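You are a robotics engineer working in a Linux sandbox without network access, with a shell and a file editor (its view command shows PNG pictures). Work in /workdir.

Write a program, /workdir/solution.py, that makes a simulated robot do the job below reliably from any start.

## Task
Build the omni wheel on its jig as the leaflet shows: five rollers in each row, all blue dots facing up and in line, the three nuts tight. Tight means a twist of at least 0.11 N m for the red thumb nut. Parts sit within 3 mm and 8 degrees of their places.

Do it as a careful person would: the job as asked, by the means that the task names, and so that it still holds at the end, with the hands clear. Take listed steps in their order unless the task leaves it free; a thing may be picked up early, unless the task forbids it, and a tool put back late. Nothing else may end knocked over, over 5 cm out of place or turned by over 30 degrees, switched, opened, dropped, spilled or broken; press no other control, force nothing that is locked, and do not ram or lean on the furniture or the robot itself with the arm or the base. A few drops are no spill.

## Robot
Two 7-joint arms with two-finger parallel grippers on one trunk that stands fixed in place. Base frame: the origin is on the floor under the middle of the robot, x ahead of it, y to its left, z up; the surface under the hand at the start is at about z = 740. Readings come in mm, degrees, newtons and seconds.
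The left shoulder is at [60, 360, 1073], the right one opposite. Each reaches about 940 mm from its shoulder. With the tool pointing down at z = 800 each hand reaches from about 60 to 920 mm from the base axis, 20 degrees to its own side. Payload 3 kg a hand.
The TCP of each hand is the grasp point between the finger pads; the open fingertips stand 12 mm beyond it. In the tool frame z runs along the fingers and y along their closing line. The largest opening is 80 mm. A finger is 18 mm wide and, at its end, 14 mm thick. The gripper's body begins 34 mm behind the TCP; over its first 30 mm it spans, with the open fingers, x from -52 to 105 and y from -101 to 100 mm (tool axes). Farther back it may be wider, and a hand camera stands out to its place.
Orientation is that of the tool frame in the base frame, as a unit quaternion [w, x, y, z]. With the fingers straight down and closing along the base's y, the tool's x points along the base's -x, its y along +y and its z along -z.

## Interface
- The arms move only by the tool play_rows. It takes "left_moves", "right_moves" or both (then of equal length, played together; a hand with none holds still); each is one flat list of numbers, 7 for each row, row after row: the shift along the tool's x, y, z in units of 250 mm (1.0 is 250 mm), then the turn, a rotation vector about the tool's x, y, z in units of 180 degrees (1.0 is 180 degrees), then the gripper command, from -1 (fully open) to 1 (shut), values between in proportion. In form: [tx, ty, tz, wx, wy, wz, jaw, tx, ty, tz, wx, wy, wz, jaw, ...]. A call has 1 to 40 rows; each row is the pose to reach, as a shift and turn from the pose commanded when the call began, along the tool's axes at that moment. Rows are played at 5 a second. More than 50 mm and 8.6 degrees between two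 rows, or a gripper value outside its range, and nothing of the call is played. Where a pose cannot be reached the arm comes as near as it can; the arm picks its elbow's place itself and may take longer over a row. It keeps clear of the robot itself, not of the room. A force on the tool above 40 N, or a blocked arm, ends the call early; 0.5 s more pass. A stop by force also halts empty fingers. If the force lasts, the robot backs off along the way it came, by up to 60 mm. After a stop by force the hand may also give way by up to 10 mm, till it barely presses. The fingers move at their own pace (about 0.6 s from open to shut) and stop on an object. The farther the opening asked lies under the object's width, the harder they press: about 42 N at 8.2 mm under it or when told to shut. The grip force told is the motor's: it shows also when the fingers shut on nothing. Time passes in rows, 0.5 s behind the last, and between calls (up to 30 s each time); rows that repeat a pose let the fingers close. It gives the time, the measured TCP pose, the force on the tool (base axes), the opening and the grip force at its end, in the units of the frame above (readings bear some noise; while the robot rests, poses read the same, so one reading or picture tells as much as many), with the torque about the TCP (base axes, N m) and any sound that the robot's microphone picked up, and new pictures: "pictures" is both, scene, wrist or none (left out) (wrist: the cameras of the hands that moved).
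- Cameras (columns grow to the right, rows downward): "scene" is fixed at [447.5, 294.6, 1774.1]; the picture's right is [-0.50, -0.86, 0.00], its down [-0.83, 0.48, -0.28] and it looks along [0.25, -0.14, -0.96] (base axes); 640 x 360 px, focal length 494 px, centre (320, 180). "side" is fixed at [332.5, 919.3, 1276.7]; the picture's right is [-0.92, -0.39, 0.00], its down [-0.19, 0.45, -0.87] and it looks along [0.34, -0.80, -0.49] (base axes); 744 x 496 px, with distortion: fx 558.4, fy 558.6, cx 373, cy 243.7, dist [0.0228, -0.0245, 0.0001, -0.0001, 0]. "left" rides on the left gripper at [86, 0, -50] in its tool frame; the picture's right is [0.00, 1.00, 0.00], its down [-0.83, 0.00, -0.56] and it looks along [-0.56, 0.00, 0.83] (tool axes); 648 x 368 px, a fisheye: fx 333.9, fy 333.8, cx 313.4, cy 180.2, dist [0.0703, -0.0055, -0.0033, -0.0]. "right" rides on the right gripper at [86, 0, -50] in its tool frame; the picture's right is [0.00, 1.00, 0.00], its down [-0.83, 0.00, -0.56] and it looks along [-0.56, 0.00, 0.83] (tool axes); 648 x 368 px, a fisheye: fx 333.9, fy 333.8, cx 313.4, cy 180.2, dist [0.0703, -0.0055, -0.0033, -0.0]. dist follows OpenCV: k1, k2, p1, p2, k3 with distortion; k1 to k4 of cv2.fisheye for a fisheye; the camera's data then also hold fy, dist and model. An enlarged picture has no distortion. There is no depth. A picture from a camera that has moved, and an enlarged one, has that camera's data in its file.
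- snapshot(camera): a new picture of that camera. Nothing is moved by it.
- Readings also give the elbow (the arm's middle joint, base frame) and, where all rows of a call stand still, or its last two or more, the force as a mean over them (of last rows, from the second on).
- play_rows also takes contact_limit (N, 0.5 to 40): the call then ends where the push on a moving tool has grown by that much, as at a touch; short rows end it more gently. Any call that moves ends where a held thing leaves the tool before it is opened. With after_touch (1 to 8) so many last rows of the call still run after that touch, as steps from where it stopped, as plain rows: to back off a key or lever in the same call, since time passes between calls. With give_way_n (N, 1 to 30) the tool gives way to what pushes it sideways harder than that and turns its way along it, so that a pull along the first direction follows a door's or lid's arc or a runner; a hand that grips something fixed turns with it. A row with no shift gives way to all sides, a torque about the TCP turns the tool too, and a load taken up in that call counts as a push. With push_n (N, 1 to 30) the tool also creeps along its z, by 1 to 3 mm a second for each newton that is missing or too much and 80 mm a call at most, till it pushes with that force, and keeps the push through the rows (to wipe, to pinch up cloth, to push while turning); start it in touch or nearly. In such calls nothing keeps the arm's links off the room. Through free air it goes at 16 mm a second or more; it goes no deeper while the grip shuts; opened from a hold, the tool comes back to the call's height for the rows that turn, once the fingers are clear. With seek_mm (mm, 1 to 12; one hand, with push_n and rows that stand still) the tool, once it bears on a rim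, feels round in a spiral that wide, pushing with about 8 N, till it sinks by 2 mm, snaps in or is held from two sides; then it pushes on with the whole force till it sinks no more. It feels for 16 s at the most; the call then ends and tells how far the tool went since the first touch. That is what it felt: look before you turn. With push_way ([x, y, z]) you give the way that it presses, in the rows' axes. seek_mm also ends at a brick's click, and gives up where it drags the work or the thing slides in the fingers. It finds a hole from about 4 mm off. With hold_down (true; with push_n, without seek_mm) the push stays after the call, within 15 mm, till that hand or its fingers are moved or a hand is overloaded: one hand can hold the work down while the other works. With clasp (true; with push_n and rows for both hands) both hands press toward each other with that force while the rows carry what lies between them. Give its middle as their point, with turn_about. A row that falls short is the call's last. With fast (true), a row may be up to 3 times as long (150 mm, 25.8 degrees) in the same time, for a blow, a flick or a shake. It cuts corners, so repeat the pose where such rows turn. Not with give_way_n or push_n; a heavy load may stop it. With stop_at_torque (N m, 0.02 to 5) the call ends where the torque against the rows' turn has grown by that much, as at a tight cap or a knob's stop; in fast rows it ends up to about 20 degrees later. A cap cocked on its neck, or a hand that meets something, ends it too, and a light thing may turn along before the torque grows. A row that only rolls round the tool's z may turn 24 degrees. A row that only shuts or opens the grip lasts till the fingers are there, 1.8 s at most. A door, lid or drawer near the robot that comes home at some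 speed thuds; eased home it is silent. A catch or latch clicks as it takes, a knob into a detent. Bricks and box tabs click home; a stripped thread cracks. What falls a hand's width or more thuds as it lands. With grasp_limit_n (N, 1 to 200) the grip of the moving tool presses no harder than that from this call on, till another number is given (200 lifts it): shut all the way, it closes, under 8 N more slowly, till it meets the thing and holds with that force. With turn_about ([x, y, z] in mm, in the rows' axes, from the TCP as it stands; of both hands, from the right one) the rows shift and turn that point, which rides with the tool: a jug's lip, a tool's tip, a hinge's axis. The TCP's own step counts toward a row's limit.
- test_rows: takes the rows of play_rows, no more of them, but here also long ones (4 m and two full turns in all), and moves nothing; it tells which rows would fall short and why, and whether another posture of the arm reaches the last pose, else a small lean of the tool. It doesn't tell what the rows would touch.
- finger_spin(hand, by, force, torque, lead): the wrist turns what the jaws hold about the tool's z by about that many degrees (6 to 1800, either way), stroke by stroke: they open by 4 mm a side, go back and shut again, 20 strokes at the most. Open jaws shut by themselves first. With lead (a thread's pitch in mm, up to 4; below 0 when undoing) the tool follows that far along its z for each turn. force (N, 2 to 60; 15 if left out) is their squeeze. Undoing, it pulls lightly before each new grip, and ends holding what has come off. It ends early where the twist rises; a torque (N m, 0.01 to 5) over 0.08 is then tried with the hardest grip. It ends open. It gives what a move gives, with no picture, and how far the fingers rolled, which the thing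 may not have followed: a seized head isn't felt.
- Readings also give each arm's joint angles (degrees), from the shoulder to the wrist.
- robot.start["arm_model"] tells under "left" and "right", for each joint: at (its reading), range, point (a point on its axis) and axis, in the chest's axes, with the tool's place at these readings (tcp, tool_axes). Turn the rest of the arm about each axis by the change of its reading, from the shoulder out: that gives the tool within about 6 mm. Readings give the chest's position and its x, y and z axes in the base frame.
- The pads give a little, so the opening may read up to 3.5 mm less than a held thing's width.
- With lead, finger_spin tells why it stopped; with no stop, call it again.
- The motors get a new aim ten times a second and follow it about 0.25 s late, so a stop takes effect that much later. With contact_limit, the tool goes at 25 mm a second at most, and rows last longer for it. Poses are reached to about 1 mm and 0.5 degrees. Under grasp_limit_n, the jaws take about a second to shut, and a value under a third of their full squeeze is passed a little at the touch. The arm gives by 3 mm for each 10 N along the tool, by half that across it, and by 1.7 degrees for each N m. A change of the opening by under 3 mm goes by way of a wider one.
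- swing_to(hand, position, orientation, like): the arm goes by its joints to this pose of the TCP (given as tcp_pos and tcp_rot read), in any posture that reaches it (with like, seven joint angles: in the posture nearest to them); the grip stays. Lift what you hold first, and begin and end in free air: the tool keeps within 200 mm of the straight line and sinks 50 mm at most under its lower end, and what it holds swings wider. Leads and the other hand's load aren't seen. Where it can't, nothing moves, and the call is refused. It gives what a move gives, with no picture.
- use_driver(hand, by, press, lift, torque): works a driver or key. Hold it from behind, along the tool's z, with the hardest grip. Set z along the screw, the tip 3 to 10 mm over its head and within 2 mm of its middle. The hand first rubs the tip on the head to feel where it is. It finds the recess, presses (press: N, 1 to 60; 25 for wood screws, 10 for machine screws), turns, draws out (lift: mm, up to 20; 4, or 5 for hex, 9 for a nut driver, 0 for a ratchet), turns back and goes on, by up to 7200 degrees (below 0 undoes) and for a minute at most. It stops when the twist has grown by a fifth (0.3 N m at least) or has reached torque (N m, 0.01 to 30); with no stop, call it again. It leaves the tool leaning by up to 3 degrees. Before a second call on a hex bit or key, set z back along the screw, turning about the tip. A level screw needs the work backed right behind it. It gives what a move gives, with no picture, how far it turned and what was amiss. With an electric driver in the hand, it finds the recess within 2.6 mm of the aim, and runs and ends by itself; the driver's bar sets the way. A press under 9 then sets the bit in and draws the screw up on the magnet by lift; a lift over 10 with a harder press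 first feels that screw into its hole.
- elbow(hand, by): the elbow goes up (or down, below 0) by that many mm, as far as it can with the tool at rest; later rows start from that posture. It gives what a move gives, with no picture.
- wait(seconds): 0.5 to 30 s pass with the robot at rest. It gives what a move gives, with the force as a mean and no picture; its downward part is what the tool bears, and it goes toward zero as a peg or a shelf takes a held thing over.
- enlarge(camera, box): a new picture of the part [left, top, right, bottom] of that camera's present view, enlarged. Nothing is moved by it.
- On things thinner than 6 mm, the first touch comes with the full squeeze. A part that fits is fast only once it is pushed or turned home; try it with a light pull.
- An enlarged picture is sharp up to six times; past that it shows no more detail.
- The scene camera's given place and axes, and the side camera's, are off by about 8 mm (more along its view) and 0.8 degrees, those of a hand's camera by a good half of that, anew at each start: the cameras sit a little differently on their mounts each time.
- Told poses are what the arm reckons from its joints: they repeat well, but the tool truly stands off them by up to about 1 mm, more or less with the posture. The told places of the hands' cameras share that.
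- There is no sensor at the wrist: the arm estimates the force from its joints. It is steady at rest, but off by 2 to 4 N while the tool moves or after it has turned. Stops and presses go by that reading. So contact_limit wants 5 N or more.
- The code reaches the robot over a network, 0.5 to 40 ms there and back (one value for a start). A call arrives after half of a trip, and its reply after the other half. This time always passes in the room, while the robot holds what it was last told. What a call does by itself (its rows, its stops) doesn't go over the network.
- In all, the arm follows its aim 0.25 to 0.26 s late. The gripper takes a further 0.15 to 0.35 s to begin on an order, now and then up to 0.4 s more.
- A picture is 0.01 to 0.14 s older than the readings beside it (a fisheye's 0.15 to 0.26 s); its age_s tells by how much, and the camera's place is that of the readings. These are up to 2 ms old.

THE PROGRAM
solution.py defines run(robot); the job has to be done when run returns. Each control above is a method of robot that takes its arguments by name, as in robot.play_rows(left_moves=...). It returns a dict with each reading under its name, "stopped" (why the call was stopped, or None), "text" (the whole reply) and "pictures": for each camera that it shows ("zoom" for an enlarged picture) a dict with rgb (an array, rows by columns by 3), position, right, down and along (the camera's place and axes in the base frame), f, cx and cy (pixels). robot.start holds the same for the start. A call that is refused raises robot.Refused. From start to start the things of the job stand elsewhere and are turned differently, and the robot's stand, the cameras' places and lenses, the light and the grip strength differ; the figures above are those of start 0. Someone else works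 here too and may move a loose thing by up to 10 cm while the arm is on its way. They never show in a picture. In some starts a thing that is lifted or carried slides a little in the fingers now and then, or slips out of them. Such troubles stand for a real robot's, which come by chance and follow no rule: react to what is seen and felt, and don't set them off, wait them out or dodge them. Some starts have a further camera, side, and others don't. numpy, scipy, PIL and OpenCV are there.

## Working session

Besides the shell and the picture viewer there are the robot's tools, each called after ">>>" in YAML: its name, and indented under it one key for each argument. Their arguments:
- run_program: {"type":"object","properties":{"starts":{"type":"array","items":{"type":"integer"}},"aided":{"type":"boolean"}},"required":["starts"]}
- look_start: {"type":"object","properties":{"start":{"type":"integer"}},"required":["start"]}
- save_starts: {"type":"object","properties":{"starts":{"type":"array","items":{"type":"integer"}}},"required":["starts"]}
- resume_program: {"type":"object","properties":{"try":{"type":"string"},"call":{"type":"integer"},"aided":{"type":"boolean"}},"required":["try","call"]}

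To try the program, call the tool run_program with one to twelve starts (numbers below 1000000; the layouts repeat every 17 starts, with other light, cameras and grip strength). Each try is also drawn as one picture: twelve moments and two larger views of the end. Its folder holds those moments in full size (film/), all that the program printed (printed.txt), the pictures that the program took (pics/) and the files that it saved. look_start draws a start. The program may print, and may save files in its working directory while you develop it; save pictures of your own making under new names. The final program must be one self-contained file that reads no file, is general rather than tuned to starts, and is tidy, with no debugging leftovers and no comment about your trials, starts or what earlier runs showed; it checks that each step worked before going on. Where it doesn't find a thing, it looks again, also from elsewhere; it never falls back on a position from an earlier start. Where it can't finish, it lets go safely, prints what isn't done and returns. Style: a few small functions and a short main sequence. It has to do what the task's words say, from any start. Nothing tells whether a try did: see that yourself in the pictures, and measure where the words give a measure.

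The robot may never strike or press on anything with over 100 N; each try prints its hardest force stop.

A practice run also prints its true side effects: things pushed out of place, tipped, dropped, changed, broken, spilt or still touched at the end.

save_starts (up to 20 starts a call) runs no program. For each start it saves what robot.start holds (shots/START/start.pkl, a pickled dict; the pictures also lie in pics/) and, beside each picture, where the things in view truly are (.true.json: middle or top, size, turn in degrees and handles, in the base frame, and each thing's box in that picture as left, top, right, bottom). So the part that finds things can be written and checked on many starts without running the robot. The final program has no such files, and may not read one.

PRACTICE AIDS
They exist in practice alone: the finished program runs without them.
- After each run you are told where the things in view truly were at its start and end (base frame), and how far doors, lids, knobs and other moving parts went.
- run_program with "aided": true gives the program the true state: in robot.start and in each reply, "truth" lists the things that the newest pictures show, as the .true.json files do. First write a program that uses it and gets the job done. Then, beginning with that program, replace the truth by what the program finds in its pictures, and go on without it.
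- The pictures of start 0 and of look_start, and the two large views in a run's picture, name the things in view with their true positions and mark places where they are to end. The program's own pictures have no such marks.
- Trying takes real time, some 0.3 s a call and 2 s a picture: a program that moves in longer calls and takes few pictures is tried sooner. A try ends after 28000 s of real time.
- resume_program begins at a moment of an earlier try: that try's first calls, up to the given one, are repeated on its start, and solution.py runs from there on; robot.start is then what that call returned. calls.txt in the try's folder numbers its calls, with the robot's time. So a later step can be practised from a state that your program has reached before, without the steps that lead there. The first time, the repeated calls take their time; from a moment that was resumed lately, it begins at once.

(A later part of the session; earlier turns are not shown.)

```bash
cd /workdir && ls -la . dev runs && cat dev/p1_vision.py
```

```text
.:
total 36
drwxr-xr-x  7 agent agent 4096 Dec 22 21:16 .
drwxr-xr-x 22 root  root  4096 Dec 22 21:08 ..
drwxr-xr-x  2 agent agent 4096 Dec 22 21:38 dev
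drwxr-xr-x  2 agent agent 4096 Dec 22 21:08 pics
drwxr-xr-x 19 agent agent 4096 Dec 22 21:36 runs
drwxr-xr-x 19 agent agent 4096 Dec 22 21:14 shots
-rw-r--r--  1 agent agent 4193 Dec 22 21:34 solution.py
drwxr-xr-x  3 agent agent 4096 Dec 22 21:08 start0

dev:
total 80
drwxr-xr-x 2 agent agent  4096 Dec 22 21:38 .
drwxr-xr-x 7 agent agent  4096 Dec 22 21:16 ..
-rw-r--r-- 1 agent agent  1822 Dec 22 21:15 e1.py
-rw-r--r-- 1 agent agent  1870 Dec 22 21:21 e2.py
-rw-r--r-- 1 agent agent  1658 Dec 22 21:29 e3.py
-rw-r--r-- 1 agent agent   461 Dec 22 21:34 e4.py
-rw-r--r-- 1 agent agent  3110 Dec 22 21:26 g1.py
-rw-r--r-- 1 agent agent  1989 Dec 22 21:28 g2.py
-rw-r--r-- 1 agent agent  1843 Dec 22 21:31 g3.py
-rw-r--r-- 1 agent agent  1766 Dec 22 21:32 g4.py
-rw-r--r-- 1 agent agent  3732 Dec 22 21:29 lib0.py
-rw-r--r-- 1 agent agent   353 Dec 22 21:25 mont.py
-rw-r--r-- 1 agent agent 19500 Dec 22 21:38 p1_vision.py
-rw-r--r-- 1 agent agent  1295 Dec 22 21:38 t_survey.py
-rw-r--r-- 1 agent agent   945 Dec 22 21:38 util.py
-rw-r--r-- 1 agent agent  2456 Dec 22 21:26 vis0.py

runs:
total 76
drwxr-xr-x 19 agent agent 4096 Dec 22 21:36 .
drwxr-xr-x  7 agent agent 4096 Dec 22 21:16 ..
drwxr-xr-x  4 agent agent 4096 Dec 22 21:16 002_start0
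drwxr-xr-x  4 agent agent 4096 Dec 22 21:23 003_start0
drwxr-xr-x  4 agent agent 4096 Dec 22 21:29 004_start1
drwxr-xr-x  4 agent agent 4096 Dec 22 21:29 004_start16
drwxr-xr-x  4 agent agent 4096 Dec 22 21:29 004_start5
drwxr-xr-x  4 agent agent 4096 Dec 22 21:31 005_start1
drwxr-xr-x  4 agent agent 4096 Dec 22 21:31 005_start5
drwxr-xr-x  4 agent agent 4096 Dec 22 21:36 006_start0
drwxr-xr-x  4 agent agent 4096 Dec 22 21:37 006_start1
drwxr-xr-x  4 agent agent 4096 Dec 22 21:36 006_start11
drwxr-xr-x  4 agent agent 4096 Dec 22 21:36 006_start13
drwxr-xr-x  4 agent agent 4096 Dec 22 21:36 006_start14
drwxr-xr-x  4 agent agent 4096 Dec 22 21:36 006_start3
drwxr-xr-x  4 agent agent 4096 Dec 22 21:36 006_start5
drwxr-xr-x  4 agent agent 4096 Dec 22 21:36 006_start6
drwxr-xr-x  4 agent agent 4096 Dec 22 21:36 006_start7
drwxr-xr-x  4 agent agent 4096 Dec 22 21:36 006_start9
"""Builds the omni wheel on its jig: rollers, middle plate, rollers, side plate, nuts.

Lengths are in mm and angles in degrees; a pose is a 4 x 4 matrix in the base frame.
"""
from dataclasses import dataclass
from itertools import product

import cv2
import numpy as np
from numpy.linalg import inv, norm
from scipy import ndimage
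from scipy.optimize import least_squares
from scipy.spatial.transform import Rotation

# ---------------------------------------------------------------- the kit's measures

TABLE_Z = 740.0
BOARD = 8.0                 # thickness of the blue board
JIG = 30.6                  # the hub's top face over the board
PEDESTAL = 14.0             # height of the blocks that the plates wait on
RIM = 60.35                 # radius of the hub and the plates
CORE = 30.1                 # from the wheel's axis to the back of a roller's pocket
POCKET = 17.65              # half the width of a pocket
AXLE = 51.0                 # from the wheel's axis to a roller's axle
AXLE_DEPTH = 2.4            # a seated axle lies this far under the plate's top face
STUD_CIRCLE = 21.0
STUD_HEIGHT = 39.4
PITCH = 0.8


# ---------------------------------------------------------------- poses

def shift(x=0.0, y=0.0, z=0.0):
    pose = np.eye(4)
    pose[:3, 3] = x, y, z
    return pose


def turn(x=0.0, y=0.0, z=0.0):
    pose = np.eye(4)
    pose[:3, :3] = cv2.Rodrigues(np.radians([x, y, z]))[0]
    return pose


def from_numbers(numbers):
    return shift(*numbers[:3]) @ turn(*numbers[3:])


def to_numbers(pose):
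    return np.r_[pose[:3, 3], Rotation.from_matrix(pose[:3, :3]).as_rotvec(degrees=True)]


def place(pose):
    return pose[:3, 3]


def apply(pose, points):
    return np.asarray(points) @ pose[:3, :3].T + pose[:3, 3]


def moved_to(pose, point):
    return shift(*(point - place(pose))) @ pose


def heading(vector):
    return np.degrees(np.arctan2(vector[1], vector[0]))


def apart(a, b):
    """Distance between two poses, seen from above."""
    return norm(a[:2, 3] - b[:2, 3])


def between(start, end, step, turn_step=8.0):
    """Poses along the straight way from start to end, without the first."""
    way = to_numbers(inv(start) @ end)
    count = int(max(norm(way[:3]) / step, norm(way[3:]) / turn_step)) + 1
    return [start @ from_numbers(way * (i + 1) / count) for i in range(count)]


# ---------------------------------------------------------------- shapes
# Edges are arrays of point pairs: a point on the edge and one just further along it.

def line(a, b, count):
    share = np.linspace(0, 1, count + 2)[1:-1, None, None] + [[0], [0.01]]
    return np.array(a) + share * np.subtract(b, a)


def arc(middle, radius, count, start=0.0, end=360.0):
    angle = np.radians(start + (end - start) * (np.arange(count)[:, None] + [0.5, 0.51]) / count)
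    return middle + radius * np.stack([np.cos(angle), np.sin(angle), 0 * angle], -1)


def lathe(profile):
    """Corners of the solid that (radius, height) pairs sweep round z."""
    return np.vstack([arc([0, 0, z], radius, 48)[:, 0] for radius, z in profile])


def polar(radius, angle):
    return apply(turn(z=angle), [radius, 0, 0])


STUDS = [polar(STUD_CIRCLE, angle) for angle in (0, 120, 240)]
DOT = polar(21.55, 60)


def plate_edges(first_pocket, slots, holes):
    """The top face of a plate, whose x axis runs through a stud."""
    pocket = [line([CORE, -POCKET, 0], [CORE, POCKET, 0], 12), arc(np.zeros(3), RIM, 14, 18, 54)]
    for side in (-1, 1):
        wall, end, near, far = side * POCKET, side * 24.75, AXLE - 2.25, AXLE + 2.25
        pocket.append(line([CORE, wall, 0], [near if slots else 58, wall, 0], 8))
        if slots:
            pocket += [line([near, wall, 0], [near, end, 0], 3), line([far, wall, 0], [far, end, 0], 3),
                       line([near, end, 0], [far, end, 0], 2)]
    edges = [apply(turn(z=first_pocket + 72 * i), np.vstack(pocket)) for i in range(5)]
    rings = [arc(middle, radius, int(8 + 2 * radius)) for middle, radius in holes + [(DOT, 4.42)]]
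    return np.vstack(edges + rings)


@dataclass(eq=False)
class Part:
    name: str
    hull: np.ndarray            # corners of its convex hull
    rests: list                 # its poses when it lies on z = 0
    width: float                # between the fingers
    edges: np.ndarray = None    # of its top face; round parts are known by their silhouette
    first_pocket: float = 0.0
    thickness: float = 0.0


def plate(name, thickness, first_pocket, slots, holes):
    rests = [shift(z=thickness) @ turn(z=angle) for angle in range(0, 72, 3)]
    return Part(name, lathe([(RIM, 0), (RIM, -thickness)]), rests, 63.0,
                plate_edges(first_pocket, slots, holes), first_pocket, thickness)


BORES = [(np.zeros(3), 11.9)] + [(stud, 2.75) for stud in STUDS]
HUB = plate("hub", 14.7, 0, True, [(polar(9, 90), 2.25), (polar(9, -90), 2.25)])
MIDDLE = plate("middle plate", 23.5, 36, True, BORES)
SIDE = plate("side plate", 9.0, 36, False, BORES)
ROLLER = Part("roller", apply(turn(x=90), lathe([(11 - s * s / 120, s) for s in np.linspace(-16.5, 16.5, 13)])),
              [shift(z=11) @ turn(z=angle) for angle in range(0, 180, 10)], 33.0)
NUT = Part("nut", lathe([(6.4, -5.5), (6.95, -4.6), (6.95, 4.6), (6.4, 5.5)]),
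           [shift(z=5.5)] + [shift(z=7) @ turn(z=angle) @ turn(x=90) for angle in range(0, 180, 15)], 14.0)


@dataclass(eq=False)
class Thing:
    part: Part
    pose: np.ndarray


def finger_hulls(opening):
    """Corners of both pads and both shanks, in the tool's frame."""
    pad = np.array(list(product((-9.3, 9.3), (-0.3, 14), (-5.6, 11.5))))
    shank = np.array([(x, y, z) for x in (-10.5, 10.5) for y, z in ((8, -5), (16, -5), (16, -24), (26, -24))])
    return [(piece + [0, opening / 2, 0]) * [1, side, 1] for piece in (pad, shank) for side in (-1, 1)]


def finger_edges(opening):
    """Edges of the pads that stand out against the background, in the tool's frame."""
    edges = np.vstack([line([-8.75, 0, -5.2], [-8.75, 8, -5.2], 10), line([8.3, 0.5, 10.3], [8.3, 8, 10.3], 10)])
    return np.vstack([(edges + [0, opening / 2, 0]) * [1, side, 1] for side in (-1, 1)])


# ---------------------------------------------------------------- seeing

def camera_pose(picture):
    pose = shift(*picture["position"])
    pose[:3, :3] = Rotation.from_matrix(np.c_[picture["right"], picture["down"], picture["along"]]).as_matrix()
    return pose


def project(lens, camera, points):
    """Pixels at which a camera with that pose sees the points."""
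    local = apply(inv(camera), points)
    flat = local[..., :2] / np.maximum(local[..., 2:], 5.0)
    if lens.get("model") == "fisheye":
        radius = np.maximum(norm(flat, axis=-1, keepdims=True), 1e-9)
        angle = np.arctan(radius)
        flat = flat / radius * angle * np.polyval([*lens["dist"][::-1], 1], angle ** 2)
    return flat * [lens["f"], lens.get("fy", lens["f"])] + [lens["cx"] - 0.5, lens["cy"] - 0.5]


def sample(image, pixels):
    grid = np.clip(pixels, -9, 9999).astype(np.float32).reshape(len(pixels), -1, 2)
    return cv2.remap(image, grid, None, cv2.INTER_LINEAR).reshape(pixels.shape[:-1] + image.shape[2:])


class View:
    """A hand camera's picture; mount is how the camera sits off its told pose."""

    def __init__(self, picture, tool, opening, mount):
        self.picture, self.tool, self.opening = picture, tool, opening
        self.told = camera_pose(picture)
        self.camera = self.told if mount is None else self.told @ mount
        self.rgb = cv2.GaussianBlur(picture["rgb"].astype(np.float32), (0, 0), 1.0)
        self.tone = 16 * np.sqrt(self.rgb)
        self.clear = np.pad(np.ones(np.subtract(self.rgb.shape[:2], 6), np.float32), 3)
        for hull, side in product(finger_hulls(opening), (-7, 0, 7) if mount is None else (0,)):
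            self.hide(apply(tool, np.vstack([hull + [0, side, side], hull + [0, side, -side]])))

    def project(self, points):
        return project(self.picture, self.camera, points)

    def hide(self, points):
        """Marks what lies behind a convex body as unseen."""
        cv2.fillConvexPoly(self.clear, cv2.convexHull(self.project(points).round().astype(np.int32)), 0)

    def sees(self, points):
        return sample(self.clear, self.project(points)) > 0.99

    def colours(self, points):
        return sample(self.rgb, self.project(points))

    def slant(self, points):
        """Tangent of the angle between the line of sight and the vertical."""
        ray = points - place(self.camera)
        return norm(ray[..., :2], axis=-1) / np.abs(ray[..., 2])

    def pixel_size(self, point):
        return norm(point - place(self.camera)) / self.picture["f"]


def level_grid(middle, half, step):
    offsets = np.arange(-round(half / step), round(half / step) + 1) * step
    return middle + np.stack(np.meshgrid(offsets, offsets, [0.0], indexing="ij"), -1)[:, :, 0]


def outline(view, part, pose):
    """The part's edges as they show in this view, in the part's frame."""
    if part.edges is not None:
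        return part.edges
    pixels = view.project(apply(pose, part.hull))
    ring = cv2.convexHull(pixels.astype(np.float32), returnPoints=False)[:, 0]
    ring = np.r_[ring, ring[0]]
    way = np.r_[0, np.cumsum(norm(np.diff(pixels[ring], axis=0), axis=1))]
    stops = (np.arange(80)[:, None] + [0.0, 0.05]) * way[-1] / 80
    return np.stack([np.interp(stops, way, column) for column in part.hull[ring].T], -1)


def find_edges(view, edges, reach):
    """For each edge: the nearest real edge within reach pixels, its normal, and whether there is one."""
    pixels, further = np.moveaxis(view.project(edges), 1, 0)
    along = (further - pixels) / (norm(further - pixels, axis=1, keepdims=True) + 1e-12)
    normal = along[:, ::-1] * [-1, 1]
    steps = np.arange(-reach - 1, reach + 1.01, 0.5)
    across = pixels[:, None] + steps[:, None] * normal[:, None]
    profile = sum(sample(view.tone, across + k * along[:, None]) for k in (-1.5, 0, 1.5)) / 3
    slope = 2 * norm(np.gradient(profile, axis=1), axis=2)
    before, here, after = slope[:, :-2], slope[:, 1:-1], slope[:, 2:]
    merit = ((here > before) & (here >= after) & (here > 2.0)) * np.minimum(here, 12)
    merit = merit * np.exp(-(steps[1:-1] / reach) ** 2) * (sample(view.clear, across)[:, 1:-1] > 0.99)
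    best = np.arange(len(edges)), merit.argmax(1)
    bend = np.minimum(before[best] - 2 * here[best] + after[best], -1e-6)
    offset = steps[1:-1][best[1]] + np.clip(0.25 * (before[best] - after[best]) / bend, -0.5, 0.5)
    return pixels + offset[:, None] * normal, normal, (merit[best] > 0) & view.sees(edges[:, 0])


def misfit(view, edges, found):
    pixels, normal, valid = found
    return ((view.project(edges[:, 0]) - pixels) * normal).sum(1)[valid]


def agreement(view, part, pose):
    """The share of the part's outline in sight that lies on an edge of the picture."""
    edges = apply(pose, outline(view, part, pose))
    tolerance = max(0.9, 0.25 / view.pixel_size(place(pose)))
    hits = np.abs(misfit(view, edges, find_edges(view, edges, 3 * tolerance))) < tolerance
    return hits.sum() / max(view.sees(edges[:, 0]).sum(), 0.25 * len(edges))


def soften(errors, scale):
    """Residuals whose squares give the Cauchy loss, so that stray edges count little."""
    return np.sign(errors) * np.sqrt(np.log1p((errors / scale) ** 2))


def fit(views, part, pose, slack, reaches=(2.0, 1.2, 0.7, 0.5)):
    """Moves the pose, within about slack along and round its own axes, till its outline fits the views."""
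    change = np.zeros(6)
    for reach in reaches:
        now, matches = pose @ from_numbers(change), []
        for view in views:
            edges, pixels = outline(view, part, now), max(2.0, reach / view.pixel_size(place(now)))
            matches.append((view, edges, find_edges(view, apply(now, edges), pixels), pixels / 4))

        def residuals(numbers):
            trial = pose @ from_numbers(numbers)
            errors = [soften(misfit(view, apply(trial, edges), found), scale) for view, edges, found, scale in matches]
            return np.concatenate(errors + [numbers / slack])

        change = least_squares(residuals, change, max_nfev=20).x
    return pose @ from_numbers(change)


def edge_directions(view, grid):
    """Edges on a level grid as complex numbers of twice their angle, at most 1 long."""
    tone = sample(view.tone, view.project(grid))
    slope = np.gradient(tone, axis=0) + 1j * np.gradient(tone, axis=1)
    field = -(slope ** 2).sum(2) / ((np.abs(slope) ** 2).sum(2) + 16)
    return ndimage.gaussian_filter(field * ndimage.binary_erosion(view.sees(grid), iterations=2), 1.0)


def search(view, part, poses, radius, count=1):
    """Slides the poses level by up to radius; gives the best matches, each at a place of its own."""
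    middle, eye = place(poses[0]), place(view.camera)
    size = norm(part.hull, axis=1).max()
    step = max(size / 50, radius / 110, view.pixel_size(middle))
    pad = round(2 * size / step)
    grid = level_grid(middle, radius + pad * step, step)
    field, scores = edge_directions(view, grid), []
    span = len(field) - 2 * pad
    for pose in poses:
        rays = apply(pose, outline(view, part, pose)) - eye
        flat = (eye + rays * (middle[2] - eye[2]) / rays[..., 2:] - middle)[..., :2] / step
        weights = np.exp(-2j * np.angle((flat[:, 1] - flat[:, 0]) @ [1, 1j])).astype(np.complex64)
        cells = np.clip(flat[:, 0].round().astype(int) + pad, 0, 2 * pad)
        scores.append(sum(weight * field[i:i + span, j:j + span] for (i, j), weight in zip(cells, weights)).real)
    best, which = np.max(scores, 0), np.argmax(scores, 0)
    peaks = np.argwhere(best == ndimage.maximum_filter(best, pad))
    peaks = peaks[np.argsort(-best[tuple(peaks.T)])[:count]]
    return [shift(*(grid[i + pad, j + pad] - middle)) @ poses[which[i, j]] for i, j in peaks]


def hues(rgb):
    """Red against green and blue against green, as logarithms."""
    level = np.log(rgb + 6.0)
    return level[..., 0] - level[..., 1], level[..., 2] - level[..., 1]


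def is_red(rgb):
    red, blue = hues(rgb)
    return (red > 0.3) & (red + blue > 0.33)


def is_orange(rgb):
    red, blue = hues(rgb)
    return (red > 0.33) & (blue < -0.22)


def is_blue(rgb):
    red, blue = hues(rgb)
    return blue - red > 0.25


def is_black(rgb):
    red, blue = hues(rgb)
    return (np.abs(red) < 0.22) & (np.abs(blue - red) < 0.36) & (rgb.max(-1) < 125)


def body_colours(view, part, pose):
    """Colours just inside the outline of a roller or a nut."""
    points = apply(pose, 0.75 * outline(view, part, pose)[:, 0])
    return view.colours(points)[view.sees(points)]


def likeness(view, part, pose):
    """How well, from 0 to 1, outline and colour show that part there."""
    if part.edges is not None:
        return agreement(view, part, pose)
    right = (is_red if part is NUT else is_black)(body_colours(view, part, pose))
    return agreement(view, part, pose) * min(1.0, right.sum() / (0.7 * len(right) + 1))


def dot_contrast(view, pose):
    """How much bluer a plate is at its dot than beside it."""
    inner, outer = (apply(pose, arc(DOT, radius, 16)[:, 0]) for radius in (2.2, 7.0))
    if view.sees(inner).mean() < 0.5:
        return 0.0
    blueness = [-np.median(np.subtract(*hues(view.colours(points)))) for points in (inner, outer)]
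    return blueness[0] - blueness[1]


def identify_plate(view, pose):
    """Tells which plate has a side plate's outline at that pose, and turns it by its blue dot."""
    bore = apply(pose, arc(np.zeros(3), 11.9, 32))
    has_bore = (np.abs(misfit(view, bore, find_edges(view, bore, 3))) < 1.2).sum() > 20
    orange = is_orange(view.colours(apply(pose, arc(np.zeros(3), 27, 32)[:, 0]))).mean() > 0.5
    part = MIDDLE if orange else SIDE if has_bore else HUB
    turns = [pose @ turn(z=SIDE.first_pocket - part.first_pocket + 72 * i) for i in range(5)]
    return Thing(part, max(turns, key=lambda turned: dot_contrast(view, turned)))


def aimed_at(view, z):
    """The point at that height in the middle of the picture."""
    return place(view.camera) + view.camera[:3, 2] * (z - view.camera[2, 3]) / view.camera[2, 2]


def best_of(sightings, gap):
    """From (merit, thing) pairs, the best thing at each place."""
    things = []
    for _, thing in sorted(sightings, key=lambda sighting: -sighting[0]):
        if all(apart(thing.pose, other.pose) > gap for other in things):
            things.append(thing)
    return things


def find_plates(views):
    sightings = []
    for view, z in product(views, (TABLE_Z + 30, TABLE_Z + 6)):
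        for pose in search(view, SIDE, [shift(*aimed_at(view, z)) @ rest for rest in SIDE.rests[::2]], 220, 3):
            pose = fit([view], SIDE, pose, [9, 9, 15, 0.3, 0.3, 5], (5, 3, 2))
            thing = identify_plate(view, pose)
            merit, dot = agreement(view, thing.part, thing.pose), dot_contrast(view, thing.pose)
            in_sight = view.sees(apply(pose, SIDE.edges[:, 0])).mean()
            if merit > 0.55 and dot > 0.08 and in_sight > 0.7:
                sightings.append((merit * in_sight - 0.2 * view.slant(place(pose)), thing))
    return best_of(sightings, 40)


def blobs(view, part):
    """Places in a view that have the colour and the size of a roller or a nut."""
    grid = level_grid(aimed_at(view, TABLE_Z + 14), 330, 1.5)
    rgb, seen = view.colours(grid), view.sees(grid) & (view.slant(grid) < 1.3)
    if part is NUT:
        mask, size = is_red(rgb), 9
    else:
        light = rgb.max(-1)
        mask, size = (light < 0.68 * ndimage.grey_closing(light, 31)) & is_black(rgb), 13
    share = ndimage.gaussian_filter(1.0 * (mask & seen), size / 3)
    return grid[(share == ndimage.maximum_filter(share, 2 * size)) & (share > 0.3)]


def recognise(view, part, near, radius):
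    """The best pose for a roller or a nut lying within radius of a point, and its likeness."""
    results = []
    for poses in ([part.rests] if part is ROLLER else [part.rests[:1], part.rests[1:]]):
        pose = search(view, part, [moved_to(rest, near) for rest in poses], radius)[0]
        pose = fit([view], part, pose, [5, 5, 5, 3, 0.01, 8] if part is ROLLER else [5, 5, 5, 0.3, 3, 0.01])
        results.append((likeness(view, part, pose), pose))
    return max(results, key=lambda result: result[0])


def find_small(views, part, possible):
    """Rollers or nuts in these views, at places that are possible."""
    sightings = []
    for view in views:
        for point in filter(possible, blobs(view, part)):
            merit, pose = recognise(view, part, point, 8)
            if merit > 0.5:
                sightings.append((merit - 0.5 * view.slant(point), Thing(part, pose)))
    return best_of(sightings, 21 if part is ROLLER else 15)


def find_board(views):
    """The blue board's pose, with x pointing away from the robot, and its half size."""
    grid = level_grid(np.array([600, 0, TABLE_Z + BOARD]), 690, 3.0)
    votes = sum(view.sees(grid) * (2 * is_blue(view.colours(grid)) - 1) / (0.3 + view.slant(grid)) ** 2
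                for view in views)
    labels, count = ndimage.label(ndimage.binary_opening(votes > 0, iterations=2))
    if not count:
        return None
    cells = grid[labels == 1 + np.bincount(labels.ravel())[1:].argmax()]
    (x, y), _, angle = cv2.minAreaRect(cells[:, :2].astype(np.float32))
    pose = shift(x, y, TABLE_Z + BOARD) @ turn(z=(angle + 45) % 90 - 45)
    return pose, np.abs(apply(inv(pose), cells)).max(0)[:2]
```

```bash
cd /workdir && cat dev/lib0.py dev/util.py dev/t_survey.py dev/e4.py
```

```text
import numpy as np, cv2, pickle, os, time
from scipy.spatial.transform import Rotation as Rot

def quat2R(q): return Rot.from_quat([q[1],q[2],q[3],q[0]]).as_matrix()
def R2quat(R):
    q=Rot.from_matrix(R).as_quat(); return [float(q[3]),float(q[0]),float(q[1]),float(q[2])]
DOWN=np.diag([-1.,1,-1])
def Rz(a): return Rot.from_euler('z',a,degrees=True).as_matrix()
def Ry(a): return Rot.from_euler('y',a,degrees=True).as_matrix()
def Rx(a): return Rot.from_euler('x',a,degrees=True).as_matrix()
def down(yaw=0,pitch=0): return Rz(yaw)@DOWN@Ry(pitch)
def jaw(w): return float(np.clip(1-w/40.,-1,1))
class Arm:
    def __init__(s,robot,name,width=80):
        s.r=robot; s.n=name; s.last=robot.start; s.sync(); s.w=width
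    def sync(s):
        s.p=np.array(s.last[s.n+'_tcp_pos'],float); s.R=quat2R(s.last[s.n+'_tcp_rot'])
    @property
    def pos(s): return np.array(s.last[s.n+'_tcp_pos'],float)
    @property
    def rot(s): return quat2R(s.last[s.n+'_tcp_rot'])
    @property
    def force(s): return np.array(s.last[s.n+'_force'],float)
    @property
    def width(s): return s.last[s.n+'_gripper_width']
    def rows(s,poses):
        out=[]
        for p,R,w in poses:
            out+=list(s.R.T@(p-s.p)/250)+list(Rot.from_matrix(s.R.T@R).as_rotvec()/np.pi)+[jaw(w)]
        return [float(x) for x in out]
    def play(s,poses,**k):
        s.last=s.r.play_rows(**{s.n+'_moves':s.rows(poses)},**k)
        s.p,s.R,s.w=poses[-1]
        if s.last['stopped']:
            print('STOPPED',s.last['stopped']); s.sync()
        elif np.linalg.norm(s.pos-s.p)>3 and np.linalg.norm(s.force)<8:
            print('SHORT',s.pos-s.p,extra(s.last)); s.sync()
        return s.last
    def go(s,p=None,R=None,w=None,step=40,astep=8,hold=0,**k):
        p=s.p if p is None else np.array(p,float); R=s.R if R is None else R; w=s.w if w is None else w
        rv=Rot.from_matrix(s.R.T@R).as_rotvec()
        n=max(1,int(np.ceil(max(np.linalg.norm(p-s.p)/step,np.degrees(np.linalg.norm(rv))/astep))))
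        P=[(s.p+(p-s.p)*i/n,s.R@Rot.from_rotvec(rv*i/n).as_matrix(),w) for i in range(1,n+1)]
        P+=[P[-1]]*hold
        while P:
            kk=dict(k)
            if len(P)>40: kk.pop('pictures',None)
            r=s.play(P[:40],**kk); P=P[40:]
            if r['stopped']: break
        return r
    def show(s,tag=''):
        e=Rot.from_matrix(s.rot@s.R.T).as_rotvec(degrees=True)
        print(tag,s.n,'t',s.last['t'],'cmd',s.p.round(1),'err',(s.pos-s.p).round(2),e.round(2),'F',s.force,'T',s.last[s.n+'_torque'],'w',s.width,s.last[s.n+'_gripper_force'],'J',s.last[s.n+'_joint angles'])
def save(name,pic,extra=None):
    cv2.imwrite(name+'.png',pic['rgb'][:,:,::-1])
    d=dict(pic); d['extra']=extra
    pickle.dump(d,open(name+'.pkl','wb'))
CAM=np.array([86.,0,-50]); ALONG=np.array([-0.5636,0,0.826])
def view(arm,target,dist,yaw=0,pitch=34.3):
    R=down(yaw,pitch)
    p=np.array(target)-R@(CAM+ALONG*dist)
    return arm.go(p,R,hold=1)

def extra(r):
    return [l for l in r['text'].split('\n') if not l.startswith(('left_','right_','chest','t:'))]
def zoom(robot,cam,box,name=None,ex=None):
    r=robot.enlarge(camera=cam,box=[int(round(b)) for b in np.clip(box,0,[648,368,648,368])]); p=r['pictures']['zoom']
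    if name: save(name,p,ex)
    return p
def fishproj(arm,P):
    R=arm.rot; c=arm.pos+R@CAM
    d=R.T@(np.array(P)-c)
    x=d[1]; y=d@np.array([-0.826,0,-0.5636]); z=d@ALONG
    th=np.arctan2(np.hypot(x,y),z); td=th*(1+0.0703*th**2-0.0055*th**4-0.0033*th**6)
    return np.array([313.4,180.2])+333.9*td*np.array([x,y])/max(np.hypot(x,y),1e-9)
def zoomat(arm,P,half,name=None):
    u,v=fishproj(arm,P)
    return zoom(arm.r,arm.n,[u-half,v-half,u+half,v+half],name,dict(pos=arm.pos,rot=arm.rot,w=arm.width))
import pickle,json,glob,sys
import numpy as np
np.set_printoptions(suppress=True,linewidth=200,precision=2)
def loadview(f,mount=None):
    d=pickle.load(open(f,'rb')); e=d['extra']; T=shift(*e['pos']); T[:3,:3]=e['rot']
    return View(d,T,e['w'],e.get('mount',mount))
def truth(s):
    T={}
    for f in glob.glob(f'/workdir/shots/{s%17}/pics/*.true.json'):
        for t in json.load(open(f))['things']: T[(t['name'],tuple(t['centre']))]=t
    return list(T.values())
def draw(v,items,name=None,k=1):
    im=cv2.resize(np.ascontiguousarray(v.picture['rgb'][:,:,::-1]),None,fx=k,fy=k,interpolation=cv2.INTER_CUBIC)
    for part,pose in items:
        P=apply(pose,outline(v,part,pose))[:,0]
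        for u,s in zip(v.project(P),v.sees(P)):
            if np.all(np.abs(u)<5000): cv2.circle(im,tuple(int(x) for x in np.round(((u+.5)*k-.5)*16)),14,(0,255,0) if s else (255,0,255),-1,cv2.LINE_AA,4)
    if name: cv2.imwrite(name,im)
    return im
exec(open('/workdir/dev/p1_vision.py').read()); exec(open('/workdir/dev/util.py').read())
import time
NM={'black roller':ROLLER,'red thumb nut':NUT,'silver wheel hub':HUB,'silver side plate':SIDE,'orange middle plate':MIDDLE}
for s in (0,3,5,6,7,9,11,13,14,1):
    vs=[loadview(f) for f in sorted(glob.glob(f'/workdir/runs/006_start{s}/sv_*.pkl'))]
    t0=time.time(); B,half=find_board(vs); t1=time.time(); P=find_plates(vs); t2=time.time()
    def poss(p):
        q=apply(inv(B),p); return q[0]<half[0]+10 and abs(q[1])<half[1]+250 and q[0]>-half[0]-250
    Rr=find_small(vs,ROLLER,lambda p:poss(p) and all(norm((p-place(t.pose))[:2])>62 for t in P)); N=find_small(vs,NUT,poss); t3=time.time()
    print('start',s,to_numbers(B)[[0,1,5]],half,len(P),len(Rr),len(N),np.diff([t0,t1,t2,t3]))
    errs=[]
    for th in P+Rr+N:
        c=min((t for t in truth(s) if NM[t['name']] is th.part),key=lambda t:norm(place(th.pose)-t['centre']))
        e=place(th.pose)-c['centre']
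        if th.part is ROLLER: ye=(heading(th.pose[:3,1])-c['yaw']+90)%180-90 if c['tilt']==0 else 0
        else: ye=heading(th.pose[:3,0]) if th.part is not NUT else 90*(abs(th.pose[2,2])<.5)-c['tilt']
        if th.part.edges is not None or norm(e)>9 or abs(ye)>8: print('   ',th.part.name,place(th.pose),e,round(ye,1))
def run(robot):
    R=Arm(robot,'right'); L=Arm(robot,'left')
    R.go([330,-480,1020],down(-20)); L.go([330,480,1020],down(20))
    for A,sg in ((L,1),(R,-1)):
        for i,(x,y) in enumerate(((500,360),(690,360),(670,110),(500,110))):
            A.go([x,sg*y,1000],down(0,18),hold=1)
            p=robot.snapshot(camera=A.n)['pictures'][A.n]
            save(f'sv_{A.n}{i}',p,dict(pos=A.pos,rot=A.rot,w=A.width))
        A.go([330,480*sg,1020],down(20*sg))
```

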